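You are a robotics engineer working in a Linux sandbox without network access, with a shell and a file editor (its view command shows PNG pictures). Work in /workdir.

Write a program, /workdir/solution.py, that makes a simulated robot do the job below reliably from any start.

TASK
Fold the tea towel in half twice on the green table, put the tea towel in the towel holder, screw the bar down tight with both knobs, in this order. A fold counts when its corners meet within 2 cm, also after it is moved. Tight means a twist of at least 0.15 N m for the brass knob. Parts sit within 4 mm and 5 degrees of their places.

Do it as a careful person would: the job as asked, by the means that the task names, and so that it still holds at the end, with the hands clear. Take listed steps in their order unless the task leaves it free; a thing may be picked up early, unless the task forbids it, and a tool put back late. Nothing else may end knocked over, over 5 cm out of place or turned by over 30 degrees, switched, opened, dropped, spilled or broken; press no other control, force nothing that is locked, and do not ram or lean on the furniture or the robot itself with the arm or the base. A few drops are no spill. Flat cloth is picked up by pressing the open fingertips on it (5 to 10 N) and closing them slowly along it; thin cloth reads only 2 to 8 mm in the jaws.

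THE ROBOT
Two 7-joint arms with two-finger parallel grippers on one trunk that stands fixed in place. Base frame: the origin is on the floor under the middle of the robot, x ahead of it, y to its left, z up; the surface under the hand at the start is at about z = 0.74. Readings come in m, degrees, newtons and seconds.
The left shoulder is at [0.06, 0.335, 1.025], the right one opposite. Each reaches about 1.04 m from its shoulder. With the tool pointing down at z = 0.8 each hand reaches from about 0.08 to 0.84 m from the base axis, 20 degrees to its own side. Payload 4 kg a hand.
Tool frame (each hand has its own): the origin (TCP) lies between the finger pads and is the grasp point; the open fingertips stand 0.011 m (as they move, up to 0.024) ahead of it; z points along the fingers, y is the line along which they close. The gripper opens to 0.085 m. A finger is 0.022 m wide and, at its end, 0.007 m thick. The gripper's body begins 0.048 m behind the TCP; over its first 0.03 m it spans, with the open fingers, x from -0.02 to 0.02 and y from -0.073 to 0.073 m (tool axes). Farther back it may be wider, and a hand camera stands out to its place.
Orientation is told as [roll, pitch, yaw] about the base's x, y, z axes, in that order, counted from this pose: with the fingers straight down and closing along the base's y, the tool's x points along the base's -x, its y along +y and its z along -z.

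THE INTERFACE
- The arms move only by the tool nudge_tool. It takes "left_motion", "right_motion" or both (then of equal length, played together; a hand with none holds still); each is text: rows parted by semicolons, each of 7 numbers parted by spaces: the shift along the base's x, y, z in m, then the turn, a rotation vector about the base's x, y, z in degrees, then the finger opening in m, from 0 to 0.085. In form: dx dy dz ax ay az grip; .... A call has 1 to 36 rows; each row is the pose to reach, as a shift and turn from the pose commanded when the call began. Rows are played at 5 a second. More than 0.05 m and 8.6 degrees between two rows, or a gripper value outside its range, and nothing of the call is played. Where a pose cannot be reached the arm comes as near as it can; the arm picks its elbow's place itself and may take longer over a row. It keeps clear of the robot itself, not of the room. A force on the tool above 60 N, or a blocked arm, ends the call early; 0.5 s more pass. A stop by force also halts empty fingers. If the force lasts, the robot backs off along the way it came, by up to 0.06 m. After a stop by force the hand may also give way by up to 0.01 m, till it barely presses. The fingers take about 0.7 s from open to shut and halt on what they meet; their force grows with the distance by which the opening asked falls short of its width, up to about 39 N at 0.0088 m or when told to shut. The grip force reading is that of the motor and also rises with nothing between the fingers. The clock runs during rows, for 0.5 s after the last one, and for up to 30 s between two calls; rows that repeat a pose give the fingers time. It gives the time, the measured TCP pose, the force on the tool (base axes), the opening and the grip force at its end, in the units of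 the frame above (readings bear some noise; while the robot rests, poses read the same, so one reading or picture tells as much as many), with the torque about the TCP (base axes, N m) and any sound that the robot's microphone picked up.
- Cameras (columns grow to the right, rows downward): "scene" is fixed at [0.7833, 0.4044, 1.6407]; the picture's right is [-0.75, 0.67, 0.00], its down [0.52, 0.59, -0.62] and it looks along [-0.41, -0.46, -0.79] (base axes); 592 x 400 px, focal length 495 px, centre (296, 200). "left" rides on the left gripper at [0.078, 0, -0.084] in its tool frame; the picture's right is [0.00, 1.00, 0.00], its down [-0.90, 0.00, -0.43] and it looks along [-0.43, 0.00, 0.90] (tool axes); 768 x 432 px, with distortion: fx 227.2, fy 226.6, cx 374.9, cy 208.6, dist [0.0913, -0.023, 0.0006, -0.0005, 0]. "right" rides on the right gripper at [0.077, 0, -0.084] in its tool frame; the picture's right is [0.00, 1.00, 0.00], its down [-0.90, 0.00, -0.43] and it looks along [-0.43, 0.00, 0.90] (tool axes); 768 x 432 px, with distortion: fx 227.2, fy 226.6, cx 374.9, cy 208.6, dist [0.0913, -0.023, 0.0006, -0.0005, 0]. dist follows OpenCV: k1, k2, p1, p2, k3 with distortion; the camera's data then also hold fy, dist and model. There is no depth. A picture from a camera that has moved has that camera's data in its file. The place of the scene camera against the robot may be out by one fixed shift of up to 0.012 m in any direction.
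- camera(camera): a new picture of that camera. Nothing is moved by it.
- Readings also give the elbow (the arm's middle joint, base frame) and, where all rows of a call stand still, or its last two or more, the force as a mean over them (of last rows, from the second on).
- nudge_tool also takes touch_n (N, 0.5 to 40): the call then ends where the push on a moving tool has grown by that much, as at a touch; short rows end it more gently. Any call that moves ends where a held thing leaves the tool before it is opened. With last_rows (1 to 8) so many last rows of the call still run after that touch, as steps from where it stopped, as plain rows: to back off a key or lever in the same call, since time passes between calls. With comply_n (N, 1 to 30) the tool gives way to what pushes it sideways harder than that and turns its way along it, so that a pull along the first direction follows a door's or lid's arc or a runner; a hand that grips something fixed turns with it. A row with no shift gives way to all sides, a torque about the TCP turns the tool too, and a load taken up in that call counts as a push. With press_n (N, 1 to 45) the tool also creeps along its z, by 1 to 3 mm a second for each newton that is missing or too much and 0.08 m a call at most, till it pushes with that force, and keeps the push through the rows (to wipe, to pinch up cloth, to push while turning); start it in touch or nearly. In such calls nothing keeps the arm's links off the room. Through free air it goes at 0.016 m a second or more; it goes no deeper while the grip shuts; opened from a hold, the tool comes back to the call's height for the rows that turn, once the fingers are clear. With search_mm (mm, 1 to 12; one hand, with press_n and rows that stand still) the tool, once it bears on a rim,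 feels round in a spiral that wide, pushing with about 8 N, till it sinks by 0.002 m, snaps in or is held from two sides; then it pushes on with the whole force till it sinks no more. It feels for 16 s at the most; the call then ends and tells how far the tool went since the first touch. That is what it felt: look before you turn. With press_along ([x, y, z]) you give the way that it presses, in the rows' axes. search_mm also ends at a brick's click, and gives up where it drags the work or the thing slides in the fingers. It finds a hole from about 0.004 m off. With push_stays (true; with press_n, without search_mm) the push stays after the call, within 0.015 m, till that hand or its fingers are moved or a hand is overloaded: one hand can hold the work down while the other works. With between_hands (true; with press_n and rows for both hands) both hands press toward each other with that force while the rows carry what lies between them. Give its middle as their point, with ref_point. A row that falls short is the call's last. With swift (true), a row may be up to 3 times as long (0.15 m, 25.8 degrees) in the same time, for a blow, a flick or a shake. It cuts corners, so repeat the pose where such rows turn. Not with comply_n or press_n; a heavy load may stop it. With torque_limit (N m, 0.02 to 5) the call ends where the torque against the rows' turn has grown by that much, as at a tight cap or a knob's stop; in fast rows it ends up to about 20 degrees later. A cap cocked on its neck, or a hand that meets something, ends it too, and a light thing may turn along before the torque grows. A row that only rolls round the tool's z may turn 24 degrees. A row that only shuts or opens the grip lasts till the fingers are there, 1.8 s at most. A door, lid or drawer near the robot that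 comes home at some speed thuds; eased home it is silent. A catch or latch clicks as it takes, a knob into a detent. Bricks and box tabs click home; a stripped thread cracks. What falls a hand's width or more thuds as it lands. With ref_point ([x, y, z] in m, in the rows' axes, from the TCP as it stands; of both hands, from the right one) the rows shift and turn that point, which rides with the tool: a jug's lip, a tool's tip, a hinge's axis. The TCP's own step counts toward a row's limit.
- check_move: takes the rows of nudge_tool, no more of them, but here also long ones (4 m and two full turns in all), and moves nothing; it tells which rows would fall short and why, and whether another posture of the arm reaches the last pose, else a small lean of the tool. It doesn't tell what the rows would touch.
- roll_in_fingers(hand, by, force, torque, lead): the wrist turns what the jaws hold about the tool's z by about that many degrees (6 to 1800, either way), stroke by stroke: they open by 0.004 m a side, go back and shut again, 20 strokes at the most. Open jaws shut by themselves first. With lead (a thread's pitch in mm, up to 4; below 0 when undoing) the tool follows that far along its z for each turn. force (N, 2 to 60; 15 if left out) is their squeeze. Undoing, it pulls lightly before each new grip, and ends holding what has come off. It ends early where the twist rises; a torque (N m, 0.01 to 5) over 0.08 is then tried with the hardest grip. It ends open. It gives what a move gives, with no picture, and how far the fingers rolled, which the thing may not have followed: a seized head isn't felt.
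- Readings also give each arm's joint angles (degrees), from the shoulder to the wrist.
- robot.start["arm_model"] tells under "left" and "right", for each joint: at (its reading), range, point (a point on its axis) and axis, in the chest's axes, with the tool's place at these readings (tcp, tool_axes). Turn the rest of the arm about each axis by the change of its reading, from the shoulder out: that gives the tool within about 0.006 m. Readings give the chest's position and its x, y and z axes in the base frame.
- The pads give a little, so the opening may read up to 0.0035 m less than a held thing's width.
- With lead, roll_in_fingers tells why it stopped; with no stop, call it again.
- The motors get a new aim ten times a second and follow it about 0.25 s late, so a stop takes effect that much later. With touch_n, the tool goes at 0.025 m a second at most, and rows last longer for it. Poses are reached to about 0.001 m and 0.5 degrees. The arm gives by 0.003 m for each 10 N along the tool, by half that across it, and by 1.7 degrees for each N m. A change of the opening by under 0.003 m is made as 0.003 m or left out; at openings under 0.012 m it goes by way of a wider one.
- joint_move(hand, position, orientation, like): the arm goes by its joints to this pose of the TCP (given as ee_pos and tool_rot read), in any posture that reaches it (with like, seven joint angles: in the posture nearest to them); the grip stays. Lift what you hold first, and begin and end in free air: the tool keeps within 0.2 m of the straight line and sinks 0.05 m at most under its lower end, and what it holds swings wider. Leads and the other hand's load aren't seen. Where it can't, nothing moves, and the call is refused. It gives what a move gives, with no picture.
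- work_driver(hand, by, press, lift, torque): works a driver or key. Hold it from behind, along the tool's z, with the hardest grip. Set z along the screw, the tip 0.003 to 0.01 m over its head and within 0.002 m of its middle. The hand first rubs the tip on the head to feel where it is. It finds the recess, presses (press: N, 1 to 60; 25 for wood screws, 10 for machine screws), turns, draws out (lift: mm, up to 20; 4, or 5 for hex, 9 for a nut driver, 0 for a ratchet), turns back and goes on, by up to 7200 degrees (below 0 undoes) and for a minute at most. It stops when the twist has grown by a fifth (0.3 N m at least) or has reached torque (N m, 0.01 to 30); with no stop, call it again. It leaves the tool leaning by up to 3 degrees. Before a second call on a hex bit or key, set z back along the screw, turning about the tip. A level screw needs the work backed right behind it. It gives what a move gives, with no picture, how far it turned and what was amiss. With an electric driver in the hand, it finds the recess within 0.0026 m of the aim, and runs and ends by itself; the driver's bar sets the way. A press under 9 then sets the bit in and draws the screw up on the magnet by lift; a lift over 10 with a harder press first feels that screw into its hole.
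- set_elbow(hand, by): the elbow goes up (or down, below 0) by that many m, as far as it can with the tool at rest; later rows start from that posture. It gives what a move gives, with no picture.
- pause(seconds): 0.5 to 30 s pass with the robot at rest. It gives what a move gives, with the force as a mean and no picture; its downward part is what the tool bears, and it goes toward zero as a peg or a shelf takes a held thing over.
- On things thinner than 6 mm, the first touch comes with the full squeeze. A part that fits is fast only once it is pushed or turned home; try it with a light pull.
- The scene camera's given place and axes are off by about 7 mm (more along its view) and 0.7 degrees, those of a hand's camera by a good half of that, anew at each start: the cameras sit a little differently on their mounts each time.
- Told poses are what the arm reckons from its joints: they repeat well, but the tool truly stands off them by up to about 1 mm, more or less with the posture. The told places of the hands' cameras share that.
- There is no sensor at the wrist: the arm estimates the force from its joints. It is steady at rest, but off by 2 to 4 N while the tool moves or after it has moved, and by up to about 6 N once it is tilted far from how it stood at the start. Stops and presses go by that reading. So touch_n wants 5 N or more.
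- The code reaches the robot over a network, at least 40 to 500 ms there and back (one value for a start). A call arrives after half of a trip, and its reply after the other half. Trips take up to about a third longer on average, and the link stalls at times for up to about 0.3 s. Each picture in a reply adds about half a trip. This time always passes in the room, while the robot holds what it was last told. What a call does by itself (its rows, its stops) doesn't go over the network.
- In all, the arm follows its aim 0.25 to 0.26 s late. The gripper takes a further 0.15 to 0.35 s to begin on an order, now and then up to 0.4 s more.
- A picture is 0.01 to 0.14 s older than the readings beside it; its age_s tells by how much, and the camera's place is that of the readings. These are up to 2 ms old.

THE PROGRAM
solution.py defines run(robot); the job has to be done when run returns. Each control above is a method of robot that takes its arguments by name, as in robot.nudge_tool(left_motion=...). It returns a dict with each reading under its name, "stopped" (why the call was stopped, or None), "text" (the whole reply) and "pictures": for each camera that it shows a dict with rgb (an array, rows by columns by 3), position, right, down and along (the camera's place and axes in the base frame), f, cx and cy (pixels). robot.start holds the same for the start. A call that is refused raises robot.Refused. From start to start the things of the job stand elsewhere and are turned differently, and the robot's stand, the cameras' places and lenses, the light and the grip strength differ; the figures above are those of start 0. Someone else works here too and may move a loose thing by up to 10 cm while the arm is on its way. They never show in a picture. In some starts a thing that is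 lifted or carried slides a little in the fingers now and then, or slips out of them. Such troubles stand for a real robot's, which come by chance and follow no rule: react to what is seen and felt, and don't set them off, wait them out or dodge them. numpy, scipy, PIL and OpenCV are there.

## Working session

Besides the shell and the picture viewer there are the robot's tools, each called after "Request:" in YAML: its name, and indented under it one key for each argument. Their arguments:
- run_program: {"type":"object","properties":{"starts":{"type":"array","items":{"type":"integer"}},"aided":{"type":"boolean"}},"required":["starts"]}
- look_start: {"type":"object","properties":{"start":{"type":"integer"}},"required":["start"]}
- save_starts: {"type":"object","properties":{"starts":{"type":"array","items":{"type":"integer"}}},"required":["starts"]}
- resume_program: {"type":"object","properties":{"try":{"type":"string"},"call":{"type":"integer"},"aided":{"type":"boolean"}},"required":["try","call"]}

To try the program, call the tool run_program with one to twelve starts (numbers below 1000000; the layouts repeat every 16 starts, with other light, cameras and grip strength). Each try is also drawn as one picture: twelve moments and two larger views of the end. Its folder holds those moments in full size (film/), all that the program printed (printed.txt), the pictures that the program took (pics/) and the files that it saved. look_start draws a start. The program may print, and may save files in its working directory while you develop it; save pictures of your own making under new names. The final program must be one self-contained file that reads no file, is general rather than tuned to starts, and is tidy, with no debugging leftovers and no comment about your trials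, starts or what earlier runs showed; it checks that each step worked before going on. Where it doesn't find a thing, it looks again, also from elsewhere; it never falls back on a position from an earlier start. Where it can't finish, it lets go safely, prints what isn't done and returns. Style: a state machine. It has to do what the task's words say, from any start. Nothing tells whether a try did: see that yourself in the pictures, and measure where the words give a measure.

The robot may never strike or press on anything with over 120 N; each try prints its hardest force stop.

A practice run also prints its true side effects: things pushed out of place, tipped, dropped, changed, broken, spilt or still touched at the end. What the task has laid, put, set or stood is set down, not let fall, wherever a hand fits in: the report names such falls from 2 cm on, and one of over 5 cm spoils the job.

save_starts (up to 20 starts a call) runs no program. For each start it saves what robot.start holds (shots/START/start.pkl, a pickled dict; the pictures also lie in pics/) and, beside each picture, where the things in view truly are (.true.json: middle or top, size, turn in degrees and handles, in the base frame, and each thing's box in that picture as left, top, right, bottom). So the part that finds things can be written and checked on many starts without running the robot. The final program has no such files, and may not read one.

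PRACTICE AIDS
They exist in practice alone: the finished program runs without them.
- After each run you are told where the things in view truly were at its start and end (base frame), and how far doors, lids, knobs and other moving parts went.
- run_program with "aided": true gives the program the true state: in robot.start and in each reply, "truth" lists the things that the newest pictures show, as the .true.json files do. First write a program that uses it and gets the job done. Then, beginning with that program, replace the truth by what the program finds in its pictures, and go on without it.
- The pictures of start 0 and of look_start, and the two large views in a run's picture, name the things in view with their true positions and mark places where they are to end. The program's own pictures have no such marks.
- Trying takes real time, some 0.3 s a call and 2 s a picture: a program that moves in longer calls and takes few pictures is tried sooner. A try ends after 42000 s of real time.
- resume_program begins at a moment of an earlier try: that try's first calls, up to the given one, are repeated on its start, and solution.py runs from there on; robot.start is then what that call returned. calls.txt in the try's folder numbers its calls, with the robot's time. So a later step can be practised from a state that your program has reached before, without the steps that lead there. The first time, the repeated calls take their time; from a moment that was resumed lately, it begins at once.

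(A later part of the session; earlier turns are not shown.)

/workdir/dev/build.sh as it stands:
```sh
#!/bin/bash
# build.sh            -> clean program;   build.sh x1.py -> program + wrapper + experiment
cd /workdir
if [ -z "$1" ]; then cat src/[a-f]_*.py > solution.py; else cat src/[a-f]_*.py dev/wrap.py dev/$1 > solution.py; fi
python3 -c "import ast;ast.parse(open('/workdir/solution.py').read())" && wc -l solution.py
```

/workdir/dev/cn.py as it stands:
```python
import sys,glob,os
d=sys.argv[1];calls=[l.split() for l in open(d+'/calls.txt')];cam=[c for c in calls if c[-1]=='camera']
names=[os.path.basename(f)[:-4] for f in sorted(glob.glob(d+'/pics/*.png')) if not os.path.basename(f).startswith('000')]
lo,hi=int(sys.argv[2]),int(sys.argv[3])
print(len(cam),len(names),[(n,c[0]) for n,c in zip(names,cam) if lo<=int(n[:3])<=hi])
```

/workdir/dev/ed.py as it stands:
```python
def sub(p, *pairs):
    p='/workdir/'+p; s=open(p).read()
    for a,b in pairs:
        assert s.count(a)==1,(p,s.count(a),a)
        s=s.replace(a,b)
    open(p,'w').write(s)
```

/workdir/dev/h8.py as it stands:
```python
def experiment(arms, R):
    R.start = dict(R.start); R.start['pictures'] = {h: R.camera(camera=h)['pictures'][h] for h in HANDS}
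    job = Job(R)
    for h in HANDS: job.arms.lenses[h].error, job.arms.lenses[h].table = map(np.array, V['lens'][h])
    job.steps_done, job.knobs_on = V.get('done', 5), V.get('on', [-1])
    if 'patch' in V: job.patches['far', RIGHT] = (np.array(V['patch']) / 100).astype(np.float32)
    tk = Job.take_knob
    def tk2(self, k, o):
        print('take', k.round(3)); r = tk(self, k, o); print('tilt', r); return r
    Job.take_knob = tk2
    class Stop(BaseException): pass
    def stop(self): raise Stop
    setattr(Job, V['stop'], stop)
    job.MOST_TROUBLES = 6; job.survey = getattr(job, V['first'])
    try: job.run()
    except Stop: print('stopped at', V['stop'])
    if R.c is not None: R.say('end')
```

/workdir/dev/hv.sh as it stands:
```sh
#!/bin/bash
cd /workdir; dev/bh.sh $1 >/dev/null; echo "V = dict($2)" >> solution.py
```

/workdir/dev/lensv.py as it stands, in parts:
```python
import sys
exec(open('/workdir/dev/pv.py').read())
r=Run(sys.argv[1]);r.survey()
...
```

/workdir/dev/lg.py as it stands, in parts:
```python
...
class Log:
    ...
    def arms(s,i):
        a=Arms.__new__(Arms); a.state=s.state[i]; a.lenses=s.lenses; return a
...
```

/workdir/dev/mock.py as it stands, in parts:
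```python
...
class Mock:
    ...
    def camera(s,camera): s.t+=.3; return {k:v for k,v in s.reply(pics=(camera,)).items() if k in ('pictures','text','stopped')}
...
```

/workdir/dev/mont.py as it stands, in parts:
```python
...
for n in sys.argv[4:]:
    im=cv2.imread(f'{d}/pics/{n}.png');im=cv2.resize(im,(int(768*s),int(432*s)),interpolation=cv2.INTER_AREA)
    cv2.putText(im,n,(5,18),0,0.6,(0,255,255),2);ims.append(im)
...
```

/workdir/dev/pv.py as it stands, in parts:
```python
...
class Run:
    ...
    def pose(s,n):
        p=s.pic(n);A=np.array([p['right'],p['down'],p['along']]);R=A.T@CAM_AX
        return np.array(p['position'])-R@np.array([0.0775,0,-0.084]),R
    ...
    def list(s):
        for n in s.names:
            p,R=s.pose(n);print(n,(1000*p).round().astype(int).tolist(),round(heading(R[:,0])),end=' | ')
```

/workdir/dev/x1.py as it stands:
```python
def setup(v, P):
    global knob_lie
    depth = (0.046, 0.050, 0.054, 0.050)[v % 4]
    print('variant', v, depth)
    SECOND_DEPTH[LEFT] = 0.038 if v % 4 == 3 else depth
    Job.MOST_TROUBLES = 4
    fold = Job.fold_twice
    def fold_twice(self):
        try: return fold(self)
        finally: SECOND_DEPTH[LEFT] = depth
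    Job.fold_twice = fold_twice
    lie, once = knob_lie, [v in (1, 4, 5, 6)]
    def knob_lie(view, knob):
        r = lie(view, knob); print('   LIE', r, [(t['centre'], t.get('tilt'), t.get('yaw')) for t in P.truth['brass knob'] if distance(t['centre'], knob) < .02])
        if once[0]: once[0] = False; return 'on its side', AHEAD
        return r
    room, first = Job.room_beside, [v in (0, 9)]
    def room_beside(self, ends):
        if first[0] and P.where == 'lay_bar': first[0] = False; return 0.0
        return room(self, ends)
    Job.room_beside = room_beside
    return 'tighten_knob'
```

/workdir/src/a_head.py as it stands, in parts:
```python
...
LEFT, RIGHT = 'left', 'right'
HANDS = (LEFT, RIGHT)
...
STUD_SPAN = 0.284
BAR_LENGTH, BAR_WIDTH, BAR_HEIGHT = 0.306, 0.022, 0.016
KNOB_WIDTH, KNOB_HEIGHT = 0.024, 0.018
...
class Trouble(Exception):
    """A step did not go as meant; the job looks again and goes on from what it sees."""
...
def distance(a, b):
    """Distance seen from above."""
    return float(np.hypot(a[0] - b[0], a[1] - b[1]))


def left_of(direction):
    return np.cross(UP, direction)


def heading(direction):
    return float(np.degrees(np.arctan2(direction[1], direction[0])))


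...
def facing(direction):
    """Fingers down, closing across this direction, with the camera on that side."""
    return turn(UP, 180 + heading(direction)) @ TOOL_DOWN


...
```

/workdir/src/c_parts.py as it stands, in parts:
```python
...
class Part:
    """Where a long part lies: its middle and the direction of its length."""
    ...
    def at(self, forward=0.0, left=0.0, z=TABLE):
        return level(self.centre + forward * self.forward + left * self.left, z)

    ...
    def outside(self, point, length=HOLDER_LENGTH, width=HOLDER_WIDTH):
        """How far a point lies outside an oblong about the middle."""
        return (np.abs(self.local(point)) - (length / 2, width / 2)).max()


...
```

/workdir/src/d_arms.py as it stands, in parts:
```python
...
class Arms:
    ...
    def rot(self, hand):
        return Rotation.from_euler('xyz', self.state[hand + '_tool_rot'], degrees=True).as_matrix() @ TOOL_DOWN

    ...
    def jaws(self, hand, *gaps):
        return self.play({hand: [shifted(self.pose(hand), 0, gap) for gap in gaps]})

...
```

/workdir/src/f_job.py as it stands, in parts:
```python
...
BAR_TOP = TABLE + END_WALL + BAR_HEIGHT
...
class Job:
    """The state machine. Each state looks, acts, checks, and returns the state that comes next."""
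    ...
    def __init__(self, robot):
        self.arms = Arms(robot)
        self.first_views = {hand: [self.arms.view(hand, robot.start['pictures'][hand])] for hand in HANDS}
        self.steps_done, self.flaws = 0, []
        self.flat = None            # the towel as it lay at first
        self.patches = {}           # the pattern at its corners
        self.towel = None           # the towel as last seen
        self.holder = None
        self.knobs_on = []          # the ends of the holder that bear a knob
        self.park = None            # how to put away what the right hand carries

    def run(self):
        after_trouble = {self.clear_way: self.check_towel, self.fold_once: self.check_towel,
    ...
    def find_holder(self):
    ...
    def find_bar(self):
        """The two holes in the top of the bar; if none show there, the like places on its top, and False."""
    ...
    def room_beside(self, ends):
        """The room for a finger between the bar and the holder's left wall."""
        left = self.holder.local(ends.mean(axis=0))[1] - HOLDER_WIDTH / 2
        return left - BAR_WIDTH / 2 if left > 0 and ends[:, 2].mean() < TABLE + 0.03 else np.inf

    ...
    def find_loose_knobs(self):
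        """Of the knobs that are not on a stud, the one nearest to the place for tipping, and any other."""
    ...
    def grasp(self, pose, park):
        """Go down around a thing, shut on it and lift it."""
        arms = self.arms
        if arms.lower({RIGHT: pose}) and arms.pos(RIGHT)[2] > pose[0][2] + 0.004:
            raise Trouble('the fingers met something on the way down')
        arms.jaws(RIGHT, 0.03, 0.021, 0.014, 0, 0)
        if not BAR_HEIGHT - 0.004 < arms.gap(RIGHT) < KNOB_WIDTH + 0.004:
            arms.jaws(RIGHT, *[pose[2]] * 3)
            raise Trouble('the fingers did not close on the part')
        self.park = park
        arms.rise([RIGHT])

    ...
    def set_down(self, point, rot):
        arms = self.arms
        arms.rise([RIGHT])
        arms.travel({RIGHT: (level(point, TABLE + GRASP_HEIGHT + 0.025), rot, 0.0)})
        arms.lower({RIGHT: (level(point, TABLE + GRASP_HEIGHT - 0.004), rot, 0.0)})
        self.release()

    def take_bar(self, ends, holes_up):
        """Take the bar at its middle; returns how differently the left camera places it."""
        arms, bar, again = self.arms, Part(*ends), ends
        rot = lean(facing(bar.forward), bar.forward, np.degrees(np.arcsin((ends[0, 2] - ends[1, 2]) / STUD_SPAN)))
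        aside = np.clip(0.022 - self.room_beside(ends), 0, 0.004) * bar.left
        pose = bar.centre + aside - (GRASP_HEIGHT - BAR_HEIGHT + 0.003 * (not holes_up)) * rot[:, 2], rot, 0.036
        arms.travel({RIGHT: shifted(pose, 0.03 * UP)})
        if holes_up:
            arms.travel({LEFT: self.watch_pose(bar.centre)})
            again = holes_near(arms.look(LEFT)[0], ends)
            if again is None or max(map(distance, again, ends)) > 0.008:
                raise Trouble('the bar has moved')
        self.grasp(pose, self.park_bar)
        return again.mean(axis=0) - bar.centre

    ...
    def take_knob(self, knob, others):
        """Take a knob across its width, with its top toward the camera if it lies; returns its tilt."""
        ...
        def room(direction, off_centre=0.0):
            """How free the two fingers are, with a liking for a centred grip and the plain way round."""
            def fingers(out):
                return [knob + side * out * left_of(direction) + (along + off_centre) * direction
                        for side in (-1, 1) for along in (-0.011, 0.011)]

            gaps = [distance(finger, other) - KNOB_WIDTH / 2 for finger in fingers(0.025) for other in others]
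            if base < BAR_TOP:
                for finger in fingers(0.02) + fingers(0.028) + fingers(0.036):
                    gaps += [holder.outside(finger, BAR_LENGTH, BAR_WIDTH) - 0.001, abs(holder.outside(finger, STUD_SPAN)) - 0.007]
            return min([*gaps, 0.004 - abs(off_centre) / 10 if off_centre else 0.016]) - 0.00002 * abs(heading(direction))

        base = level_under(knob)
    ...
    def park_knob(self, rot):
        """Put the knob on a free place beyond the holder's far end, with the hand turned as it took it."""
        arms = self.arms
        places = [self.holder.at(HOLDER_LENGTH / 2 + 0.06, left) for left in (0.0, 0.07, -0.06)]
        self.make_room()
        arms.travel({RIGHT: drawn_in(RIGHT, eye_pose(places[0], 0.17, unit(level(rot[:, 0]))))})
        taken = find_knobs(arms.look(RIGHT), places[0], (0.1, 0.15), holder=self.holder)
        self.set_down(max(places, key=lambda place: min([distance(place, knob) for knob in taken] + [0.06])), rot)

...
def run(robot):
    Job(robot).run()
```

View /workdir/dev/m.png

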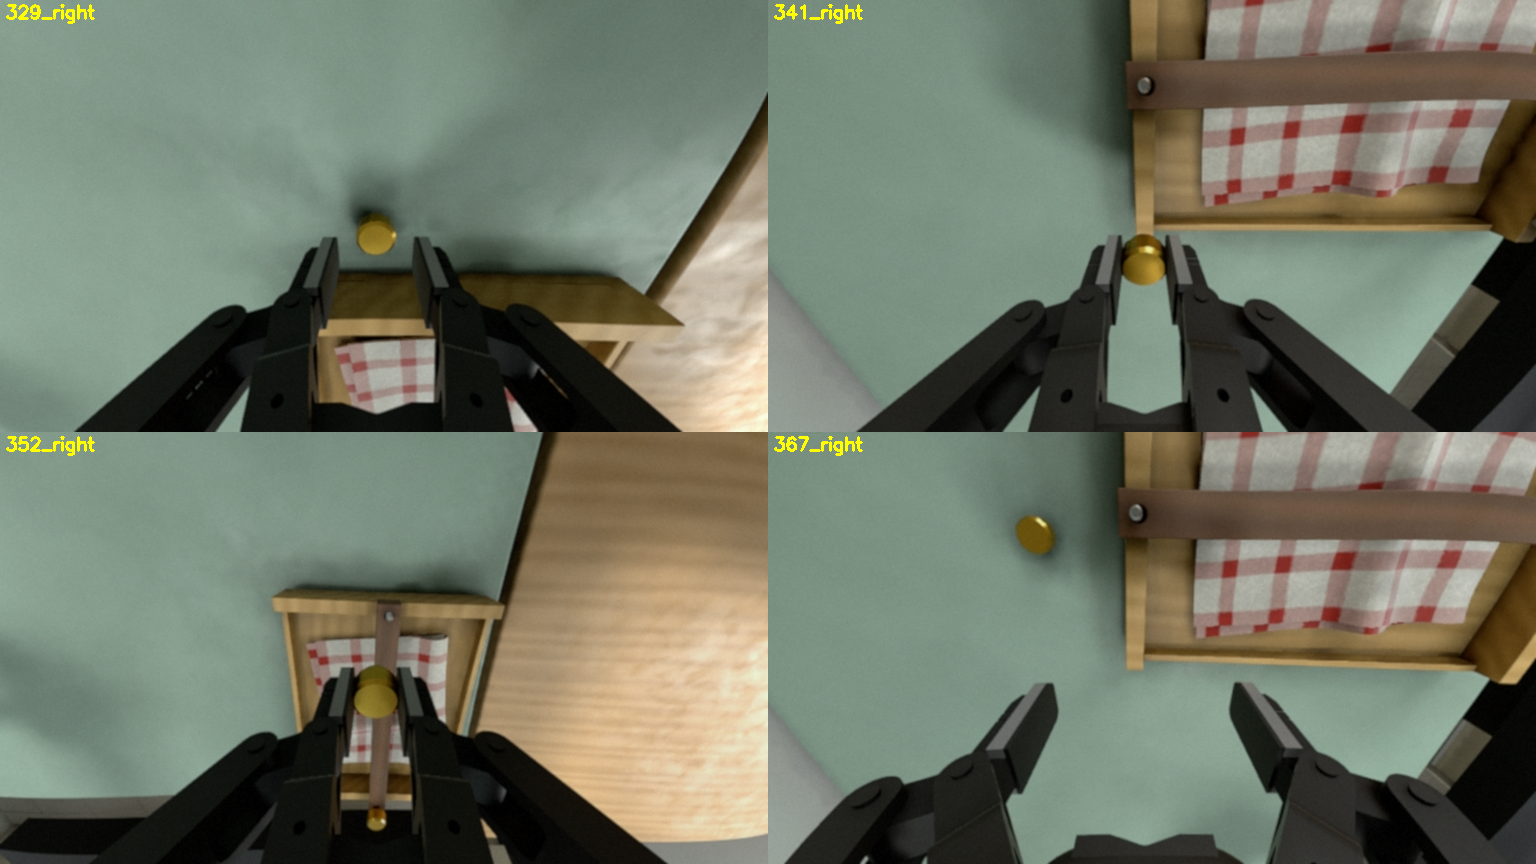

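```bash
cd /workdir; cat > dev/k1.py <<'E'
exec(open('dev/pv.py').read())
import sys
tiles=[]
for d in sorted(glob.glob('runs/054_start2*')+glob.glob('runs/046_start2*')):
    r=Run(d); prev=None
    for n in r.names:
        if not n.endswith('right'): continue
        p,R=r.pose(n)
        if prev is not None and prev<0.80 and abs(p[2]-0.856)<0.003 and abs(heading(R[:,0])+90)<3 and int(n[:3])>200:
            im=cv2.imread(f'{d}/pics/{n}.png')[215:315,325:425]
            im=cv2.resize(im,None,fx=1.8,fy=1.8,interpolation=cv2.INTER_CUBIC)
            cv2.putText(im,d[-3:]+' '+n[:3],(2,14),0,0.5,(0,255,255),1); tiles.append(im); print(d,n)
        prev=p[2]
while len(tiles)%9: tiles.append(0*tiles[0])
cv2.imwrite('dev/m.png',np.vstack([np.hstack(tiles[i:i+9]) for i in range(0,len(tiles),9)]))
E
python3 dev/k1.py | wc -l
```

```text
47
```

View /workdir/dev/m.png

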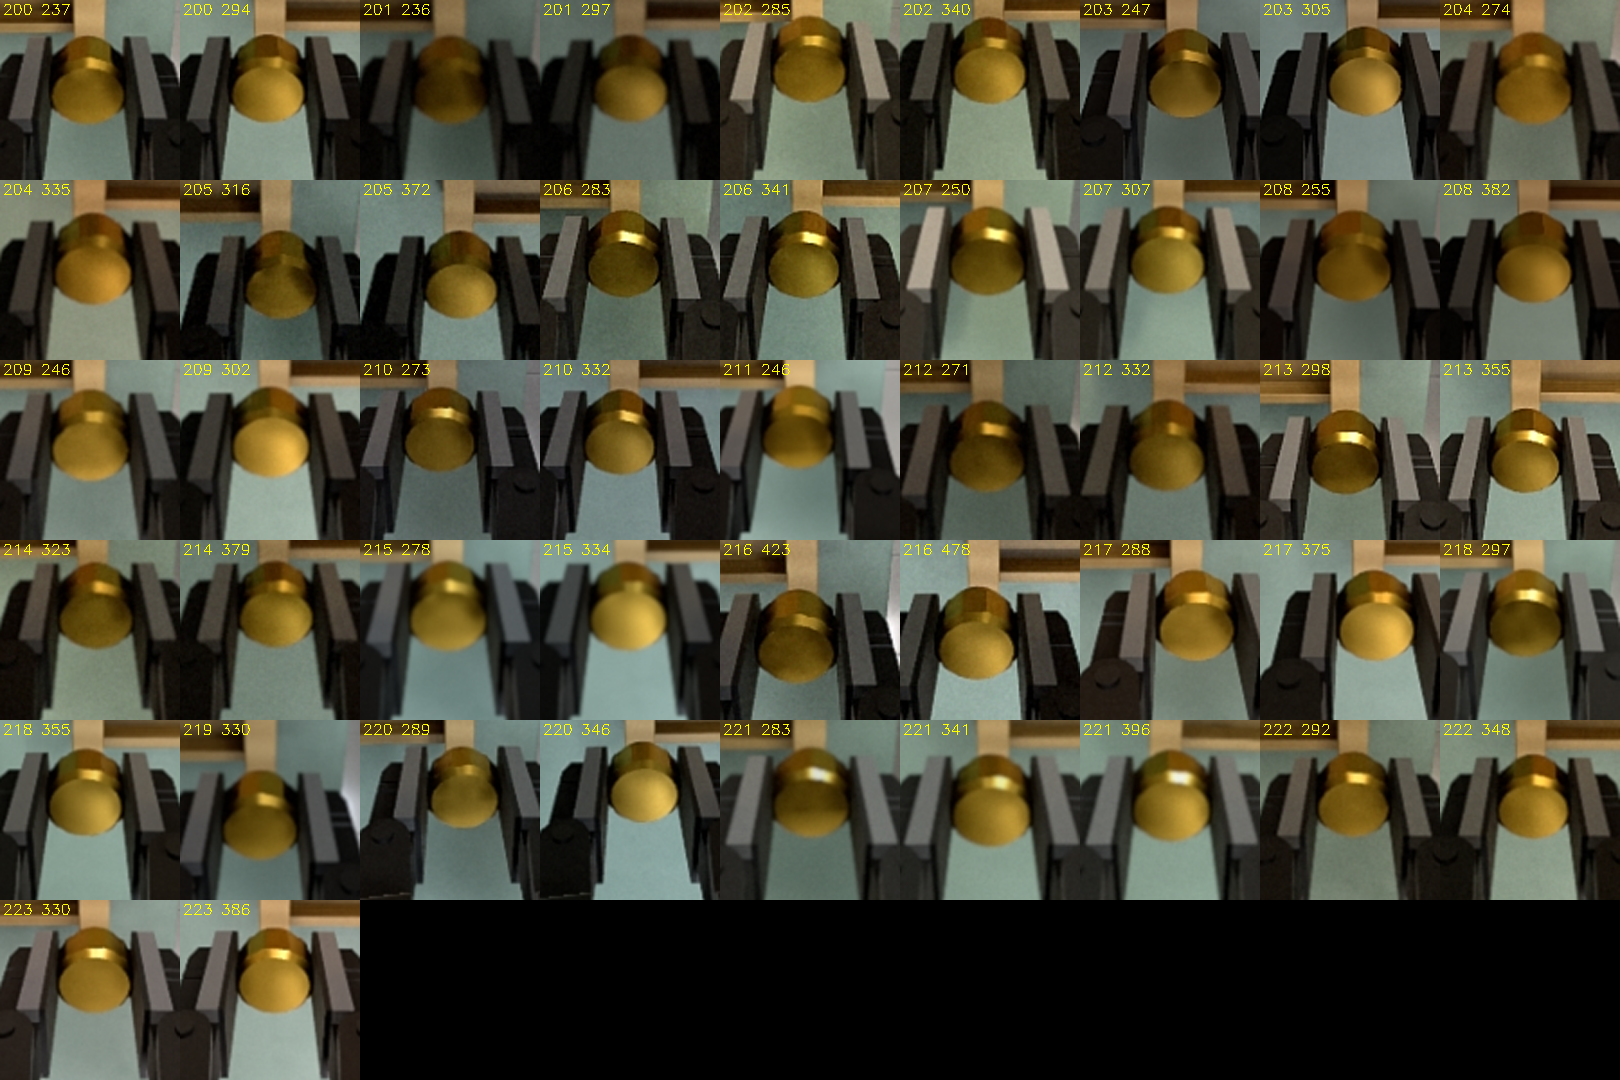

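```bash
cd /workdir; cp -r src src_054; python3 - <<'E'
exec(open('/workdir/dev/ed.py').read())
sub('src/f_job.py',
("""        self.park = None            # how to put away what the right hand carries
""","""        self.park = None            # how to put away what the right hand carries
        self.blocked = []           # the ways the hand faced in the last grasps, as long as they were blocked
"""),
("""            raise Trouble('the fingers met something on the way down')
        arms.jaws(RIGHT, 0.03, 0.021, 0.014, 0, 0)
""","""            self.blocked.append(pose[1][:, 0])
            raise Trouble('the fingers met something on the way down')
        self.blocked.clear()
        arms.jaws(RIGHT, 0.03, 0.021, 0.014, 0, 0)
"""),
('''        """Take the bar at its middle; returns how differently the left camera places it."""
''','''        """Take the bar at its middle, or beside it if that was blocked; returns how far off the left camera sees it."""
'''),
("""        aside = np.clip(0.022 - self.room_beside(ends), 0, 0.004) * bar.left
        pose =""","""        aside = np.clip(0.022 - self.room_beside(ends), 0, 0.004) * bar.left
        aside += (0, -0.03, 0.03)[len(self.blocked) % 3] * rot[:, 0]
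        pose ="""),
("""            def fingers(out):
                return [knob + side * out * left_of(direction) + (along + off_centre) * direction
                        for side in (-1, 1) for along in (-0.011, 0.011)]

            gaps = [distance(finger, other) - KNOB_WIDTH / 2 for finger in fingers(0.025) for other in others]
            if base < BAR_TOP:
                for finger in fingers(0.02) + fingers(0.028) + fingers(0.036):
                    gaps += [holder.outside(finger, BAR_LENGTH, BAR_WIDTH) - 0.001, abs(holder.outside(finger, STUD_SPAN)) - 0.007]
            return min([*gaps, 0.004 - abs(off_centre) / 10 if off_centre else 0.016]) - 0.00002 * abs(heading(direction))
""","""            def fingers(width):
                return [knob + side * out * left_of(direction) + (along + off_centre) * direction
                        for out in np.arange(width, 0.019, -0.008) for side in (-1, 1) for along in (-0.011, 0.011)]

            # The fingers stand out more the higher one goes: at a knob, at the walls and at the bar.
            gaps = [distance(finger, other) - KNOB_WIDTH / 2 for finger in fingers(0.025) for other in others]
            if base < BAR_TOP:
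                gaps += [abs(holder.outside(finger, STUD_SPAN)) - 0.007 for finger in fingers(0.036)]
                gaps += [holder.outside(finger, BAR_LENGTH, BAR_WIDTH) - 0.001 for finger in fingers(0.06)]
            dislike = 0.00002 * abs(heading(direction)) + 0.02 * sum(abs(way @ direction) > 0.9 for way in self.blocked)
            return min([*gaps, 0.004 - abs(off_centre) / 10 if off_centre else 0.016]) - dislike
"""),
("HOLDER_LENGTH / 2 + 0.06, left) for left","HOLDER_LENGTH / 2 + 0.075, left) for left"),
)
E
dev/build.sh; python3 dev/mock.py | tail -3; cat dev/bh.sh; cat dev/lensv.py | head -20; echo; python3 dev/lensv.py runs/054_start219 | cut -c1-400
```

```text
1647 solution.py
>> tighten_knob t=545 cpu=78
The job is done.
END t 768.4000000000008 calls 299 [ 0.51491 -0.26479  0.778  ] [array([ 0.37316   , -0.26469   ,  0.79400063]), array([ 0.65719, -0.26469,  0.794  ])] [ 0.51466 -0.27114] 2
#!/bin/bash
cd /workdir; cat src/[a-f]_*.py dev/rh.py dev/$1 > solution.py; python3 -c "import ast;ast.parse(open('/workdir/solution.py').read())" && wc -l solution.py
import sys
exec(open('/workdir/dev/pv.py').read())
r=Run(sys.argv[1]);r.survey()
print('lens=%s'%{h:(r.lens[h].error.round(6).tolist(),r.lens[h].table.astype(float).round(4).tolist()) for h in HANDS}+(',patch=%s'%(100*r.patches['far',RIGHT]).round().astype(int).tolist()).replace(' ','')*(len(sys.argv)>2))

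lens={'left': ([0.000654, -0.000139, 0.014054, 0.001312, 0.009169, 0.002793], [-0.1286, -0.0368, 5.0897]), 'right': ([0.002215, -0.005009, 0.001548, 0.00188, -0.009722, 9.2e-05], [-0.1582, -0.0447, 5.0551])}
```

```bash
cd /workdir; dev/hv.sh h8.py "$(python3 dev/lensv.py runs/054_start219),first='set_knob',stop='tighten_knob'"; tail -1 solution.py | cut -c1-100
```

```text
V = dict(lens={'left': ([0.000654, -0.000139, 0.014054, 0.001312, 0.009169, 0.002793], [-0.1286, -0.
```

Request:
resume_program:
  try: "054_start219"
  call: 335

```text
start 219: the program ran to its end; ended at 1089 s after 119 calls; force stops 0; side effects: towel holder is still touched; towel knob1 is still touched; picture: runs/055_start219/film.png
truly, at the start (base frame, m): tea towel middle [0.585, 0.08, 0.741], its own corners [[0.802, -0.074, 0.741], [0.804, 0.237, 0.741], [0.366, 0.238, 0.741], [0.367, -0.077, 0.742]], 99% lying open; green table top [0.675, 0.29, 0.74], turned 90.0 degrees; towel holder top [0.515, -0.265, 0.748], turned -180.0 degrees; holder bar middle [0.497, -0.119, 0.748], turned 176.0 degrees; brass knob middle [0.702, -0.129, 0.749], turned 77.0 degrees; brass knob middle [0.727, -0.228, 0.749], turned 67.0 degrees; towel holder middle [0.515, -0.265, 0.772], turned -180.0 degrees
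truly, at the end (base frame, m): tea towel middle [0.513, -0.264, 0.752], its own corners [[0.61, -0.187, 0.755], [0.604, -0.181, 0.749], [0.606, -0.18, 0.75], [0.607, -0.178, 0.757]], 26% lying open; green table top [0.675, 0.29, 0.74], turned 90.0 degrees; towel holder top [0.515, -0.265, 0.748], turned 180.0 degrees; holder bar middle [0.515, -0.266, 0.786], turned 180.0 degrees; brass knob middle [0.373, -0.264, 0.803], turned -21.0 degrees; brass knob middle [0.657, -0.266, 0.809], turned 54.0 degrees; towel holder middle [0.515, -0.265, 0.772], turned 180.0 degrees
take [ 0.704 -0.23   0.749]
set_knob: the knob could not be taken squarely where it was
  NOTE stopped in row 6 (right hand): the force on the tool changed by as much as was asked; the commanded pose now lies on the row's line, as far along as the tool got
take [ 0.742 -0.268  0.749]
tilt 60
  NOTE stopped in row 5 (right hand): the force on the tool changed by as much as was asked; the commanded pose now lies on the row's line, as far along as the tool got
take [ 0.624 -0.074  0.749]
tilt 0
  NOTE stopped in row 4 (left hand): the force on the tool changed by as much as was asked; the commanded pose now lies on the row's line, as far along as the tool got
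  NOTE stopped in row 3 (right hand): the force on the tool changed by as much as was asked; the commanded pose now lies on the row's line, as far along as the tool got
  NOTE stopped in row 7 (right hand): it sank and bears again, or is held from two sides; the commanded pose is now the measured one
stopped at tighten_knob
real 744
```

```bash
cd /workdir; diff src_054/f_job.py src/f_job.py | head -60; python3 - <<'E'
exec(open('dev/pv.py').read())
r=Run('runs/054_start219'); r.names=[n for n in r.names if 160<=int(n[:3])<=215]; r.list()
E
echo; python3 dev/cn.py runs/054_start219 160 215
```

```text
35a36
>         self.blocked = []           # the ways the hand faced in the last grasps, as long as they were blocked
544a546
>             self.blocked.append(pose[1][:, 0])
545a548
>         self.blocked.clear()
570c573
<         """Take the bar at its middle; returns how differently the left camera places it."""
---
>         """Take the bar at its middle, or beside it if that was blocked; returns how far off the left camera sees it."""
573a577
>         aside += (0, -0.03, 0.03)[len(self.blocked) % 3] * rot[:, 0]
629c633
<             def fingers(out):
---
>             def fingers(width):
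631c635
<                         for side in (-1, 1) for along in (-0.011, 0.011)]
---
>                         for out in np.arange(width, 0.019, -0.008) for side in (-1, 1) for along in (-0.011, 0.011)]
632a637
>             # The fingers stand out more the higher one goes: at a knob, at the walls and at the bar.
635,637c640,643
<                 for finger in fingers(0.02) + fingers(0.028) + fingers(0.036):
<                     gaps += [holder.outside(finger, BAR_LENGTH, BAR_WIDTH) - 0.001, abs(holder.outside(finger, STUD_SPAN)) - 0.007]
<             return min([*gaps, 0.004 - abs(off_centre) / 10 if off_centre else 0.016]) - 0.00002 * abs(heading(direction))
---
>                 gaps += [abs(holder.outside(finger, STUD_SPAN)) - 0.007 for finger in fingers(0.036)]
>                 gaps += [holder.outside(finger, BAR_LENGTH, BAR_WIDTH) - 0.001 for finger in fingers(0.06)]
>             dislike = 0.00002 * abs(heading(direction)) + 0.02 * sum(abs(way @ direction) > 0.9 for way in self.blocked)
>             return min([*gaps, 0.004 - abs(off_centre) / 10 if off_centre else 0.016]) - dislike
679c685
<         places = [self.holder.at(HOLDER_LENGTH / 2 + 0.06, left) for left in (0.0, 0.07, -0.06)]
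---
>         places = [self.holder.at(HOLDER_LENGTH / 2 + 0.075, left) for left in (0.0, 0.07, -0.06)]
166_right [531, -242, 960] -90 | 169_right [369, -189, 856] -90 | 172_right [652, -189, 856] -90 | 177_right [508, -266, 931] 0 | 180_right [519, -195, 860] 5 | 189_right [519, -194, 862] 4 | 193_right [531, -242, 960] -90 | 196_right [369, -188, 857] -90 | 200_right [652, -188, 856] -90 | 203_right [570, -142, 931] -90 | 206_right [491, -142, 951] -90 | 213_left [498, 62, 866] -90 | 
209 209 [('166_right', '136'), ('169_right', '139'), ('172_right', '142'), ('177_right', '146'), ('180_right', '149'), ('189_right', '157'), ('193_right', '161'), ('196_right', '164'), ('200_right', '167'), ('203_right', '170'), ('206_right', '173'), ('213_left', '179')]
```

```bash
cd /workdir; cat > dev/h10.py <<'E'
def experiment(arms, R):
    R.start = dict(R.start); R.start['pictures'] = {h: R.camera(camera=h)['pictures'][h] for h in HANDS}
    job = Job(R); arms = job.arms
    for h in HANDS: arms.lenses[h].error, arms.lenses[h].table = map(np.array, V['lens'][h])
    job.steps_done = 3
    job.find_holder(); ends, up = job.find_bar(); bar = Part(*ends); print('bar', ends.round(3))
    job.take_knob(*job.find_loose_knobs())
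    job.set_down(bar.at(V['along'], 0.027), facing(-bar.left))
    bh = Job.bar_in_hand
    def bh2(self, b):
        r = bh(self, b); print(r); return r
    Job.bar_in_hand = bh2
    class Stop(BaseException): pass
    def stop(self): raise Stop
    Job.set_knob = stop
    job.MOST_TROUBLES = 6; job.survey = job.lay_bar
    try: job.run()
    except Stop: print('stopped at set_knob')
E
python3 dev/cn.py runs/054_start218 150 215; python3 - <<'E'
exec(open('dev/pv.py').read())
r=Run('runs/054_start218'); r.names=[n for n in r.names if 160<=int(n[:3])<=235]; r.list()
E
dev/hv.sh h10.py "$(python3 dev/lensv.py runs/054_start218),along=-0.015"
```

```text
67 67 [('152_right', '125'), ('156_right', '128'), ('160_right', '132'), ('170_left', '141'), ('176_left', '146'), ('184_right', '153'), ('187_right', '156'), ('190_right', '159'), ('195_right', '163'), ('198_right', '166'), ('206_right', '174'), ('215_right', '182')]
160_right [428, 28, 830] -3 | 170_left [487, 23, 980] 0 | 176_left [487, -99, 980] 0 | 184_right [530, -241, 961] -90 | 187_right [367, -187, 856] -90 | 190_right [652, -187, 856] -90 | 195_right [507, -263, 931] 0 | 198_right [521, -198, 861] 7 | 206_right [521, -198, 860] 7 | 215_right [521, -198, 861] 7 | 220_right [530, -240, 962] -90 | 223_right [368, -185, 856] -90 | 226_right [652, -184, 856] -90 | 229_right [570, -141, 931] -90 | 232_right [491, -141, 951] -90 | 
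```

```bash
cd /workdir; python3 dev/cn.py runs/054_start218 214 224
```

```text
67 67 [('215_right', '182'), ('220_right', '186'), ('223_right', '189')]
```

Request:
resume_program:
  try: "054_start218"
  call: 182

```text
start 218: the program ran to its end; ended at 580 s after 129 calls; force stops 0; side effects: none; picture: runs/056_start218/film.png
truly, at the start (base frame, m): tea towel middle [0.585, 0.08, 0.741], its own corners [[0.802, -0.074, 0.741], [0.804, 0.237, 0.741], [0.366, 0.238, 0.741], [0.367, -0.077, 0.742]], 99% lying open; green table top [0.675, 0.29, 0.74], turned 90.0 degrees; towel holder top [0.515, -0.265, 0.748], turned -180.0 degrees; holder bar middle [0.52, -0.095, 0.748], turned 179.0 degrees; brass knob middle [0.736, -0.152, 0.749], turned 123.0 degrees; brass knob middle [0.731, -0.215, 0.749], turned 84.0 degrees; towel holder middle [0.515, -0.265, 0.772], turned -180.0 degrees
truly, at the end (base frame, m): tea towel middle [0.514, -0.267, 0.751], its own corners [[0.608, -0.186, 0.754], [0.604, -0.18, 0.749], [0.605, -0.18, 0.751], [0.608, -0.175, 0.753]], 26% lying open; green table top [0.675, 0.29, 0.74], turned 90.0 degrees; towel holder top [0.515, -0.265, 0.748], turned -180.0 degrees; holder bar middle [0.515, -0.265, 0.786], turned 180.0 degrees; brass knob middle [0.505, -0.066, 0.749], turned 27.0 degrees; brass knob middle [0.731, -0.215, 0.749], turned 84.0 degrees; towel holder middle [0.515, -0.265, 0.772], turned -180.0 degrees
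bar [[ 0.378 -0.093  0.756]
 [ 0.662 -0.097  0.756]]
  NOTE stopped in row 6 (right hand): the force on the tool changed by as much as was asked; the commanded pose now lies on the row's line, as far along as the tool got
  NOTE stopped in row 6 (right hand): the force on the tool changed by as much as was asked; the commanded pose now lies on the row's line, as far along as the tool got
lay_bar: the fingers met something on the way down
  NOTE stopped in row 5 (right hand): the force on the tool changed by as much as was asked; the commanded pose now lies on the row's line, as far along as the tool got
lay_bar: the fingers met something on the way down
{'slide': np.float64(-0.02990593006142968), 'drop': np.float64(0.0), 'rise': np.float64(-0.0)}
  NOTE stopped in row 9 (right hand): the force on the tool changed by as much as was asked; the commanded pose now lies on the row's line, as far along as the tool got
  NOTE stopped in row 6 (right hand): the force on the tool changed by as much as was asked; the commanded pose now lies on the row's line, as far along as the tool got
stopped at set_knob
real 597
```

```bash
cd /workdir; dev/hv.sh h9.py "$(python3 dev/lensv.py runs/054_start219)"
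```

```text
(no output)
```

Request:
resume_program:
  try: "054_start219"
  call: 335

```text
start 219: the program ran to its end; ended at 1751 s after 457 calls; force stops 0; side effects: towel knob1 is still touched; picture: runs/057_start219/film.png
truly, at the start (base frame, m): tea towel middle [0.585, 0.08, 0.741], its own corners [[0.802, -0.074, 0.741], [0.804, 0.237, 0.741], [0.366, 0.238, 0.741], [0.367, -0.077, 0.742]], 99% lying open; green table top [0.675, 0.29, 0.74], turned 90.0 degrees; towel holder top [0.515, -0.265, 0.748], turned -180.0 degrees; holder bar middle [0.497, -0.119, 0.748], turned 176.0 degrees; brass knob middle [0.702, -0.129, 0.749], turned 77.0 degrees; brass knob middle [0.727, -0.228, 0.749], turned 67.0 degrees; towel holder middle [0.515, -0.265, 0.772], turned -180.0 degrees
truly, at the end (base frame, m): tea towel middle [0.511, -0.263, 0.752], its own corners [[0.608, -0.187, 0.755], [0.602, -0.181, 0.749], [0.604, -0.179, 0.751], [0.605, -0.177, 0.757]], 26% lying open; green table top [0.675, 0.29, 0.74], turned 90.0 degrees; towel holder top [0.513, -0.265, 0.748], turned 180.0 degrees; holder bar middle [0.513, -0.265, 0.786], turned -180.0 degrees; brass knob middle [0.371, -0.264, 0.803], turned -21.0 degrees; brass knob middle [0.656, -0.187, 0.838], turned 105.0 degrees; towel holder middle [0.513, -0.265, 0.772], turned 180.0 degrees; yellow t-shirt middle [0.601, 0.53, 0.742], its own corners (two of the hem, then the upper outer ends) [[0.369, 0.364, 0.742], [0.369, 0.697, 0.742], [0.716, 0.783, 0.743], [0.716, 0.278, 0.743]], the middle of its top edge [0.804, 0.53, 0.742], 100% lying open
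take [ 0.704 -0.229  0.749]
set_knob: the knob could not be taken squarely where it was
  NOTE stopped in row 6 (right hand): the force on the tool changed by as much as was asked; the commanded pose now lies on the row's line, as far along as the tool got
take [ 0.736 -0.266  0.749]
tilt 60
  NOTE stopped in row 5 (right hand): the force on the tool changed by as much as was asked; the commanded pose now lies on the row's line, as far along as the tool got
take [ 0.622 -0.076  0.749]
tilt 0
== in hand
placing [(0.676, -0.288)]
  NOTE stopped in row 6 (right hand): the force on the tool changed by as much as was asked; the commanded pose now lies on the row's line, as far along as the tool got
take [ 0.675 -0.289  0.749]
set_knob: the knob could not be taken squarely where it was
take [ 0.732 -0.267  0.749]
tilt 0
== in hand
placing [(0.87, -0.03), 0]
take [ 0.889 -0.027  0.749]
  NOTE stopped in row 3 (right hand): the held thing left the tool; the commanded pose is now the measured one
set_knob: stopped in row 3 (right hand): the held thing left the tool; the commanded pose is now the measured one
take [ 0.871 -0.028  0.749]
set_knob: the knob could not be taken squarely where it was
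  NOTE stopped in row 6 (right hand): the force on the tool changed by as much as was asked; the commanded pose now lies on the row's line, as far along as the tool got
take [ 0.739 -0.27   0.749]
tilt 90
  NOTE stopped in row 6 (right hand): the force on the tool changed by as much as was asked; the commanded pose now lies on the row's line, as far along as the tool got
take [ 0.623 -0.075  0.749]
tilt 0
== in hand
placing [(0.875, -0.1), 38]
take [ 0.888 -0.095  0.749]
set_knob: the knob could not be taken squarely where it was
  NOTE stopped in row 6 (right hand): the force on the tool changed by as much as was asked; the commanded pose now lies on the row's line, as far along as the tool got
take [ 0.74  -0.266  0.749]
tilt 90
  NOTE stopped in row 5 (right hand): the force on the tool changed by as much as was asked; the commanded pose now lies on the row's line, as far along as the tool got
take [ 0.62  -0.073  0.749]
tilt 0
== in hand
real 2493
```

```bash
cd /workdir; dev/build.sh; tail -4 solution.py; grep -c "experiment" solution.py
```

```text
1647 solution.py


def run(robot):
    Job(robot).run()
0
```

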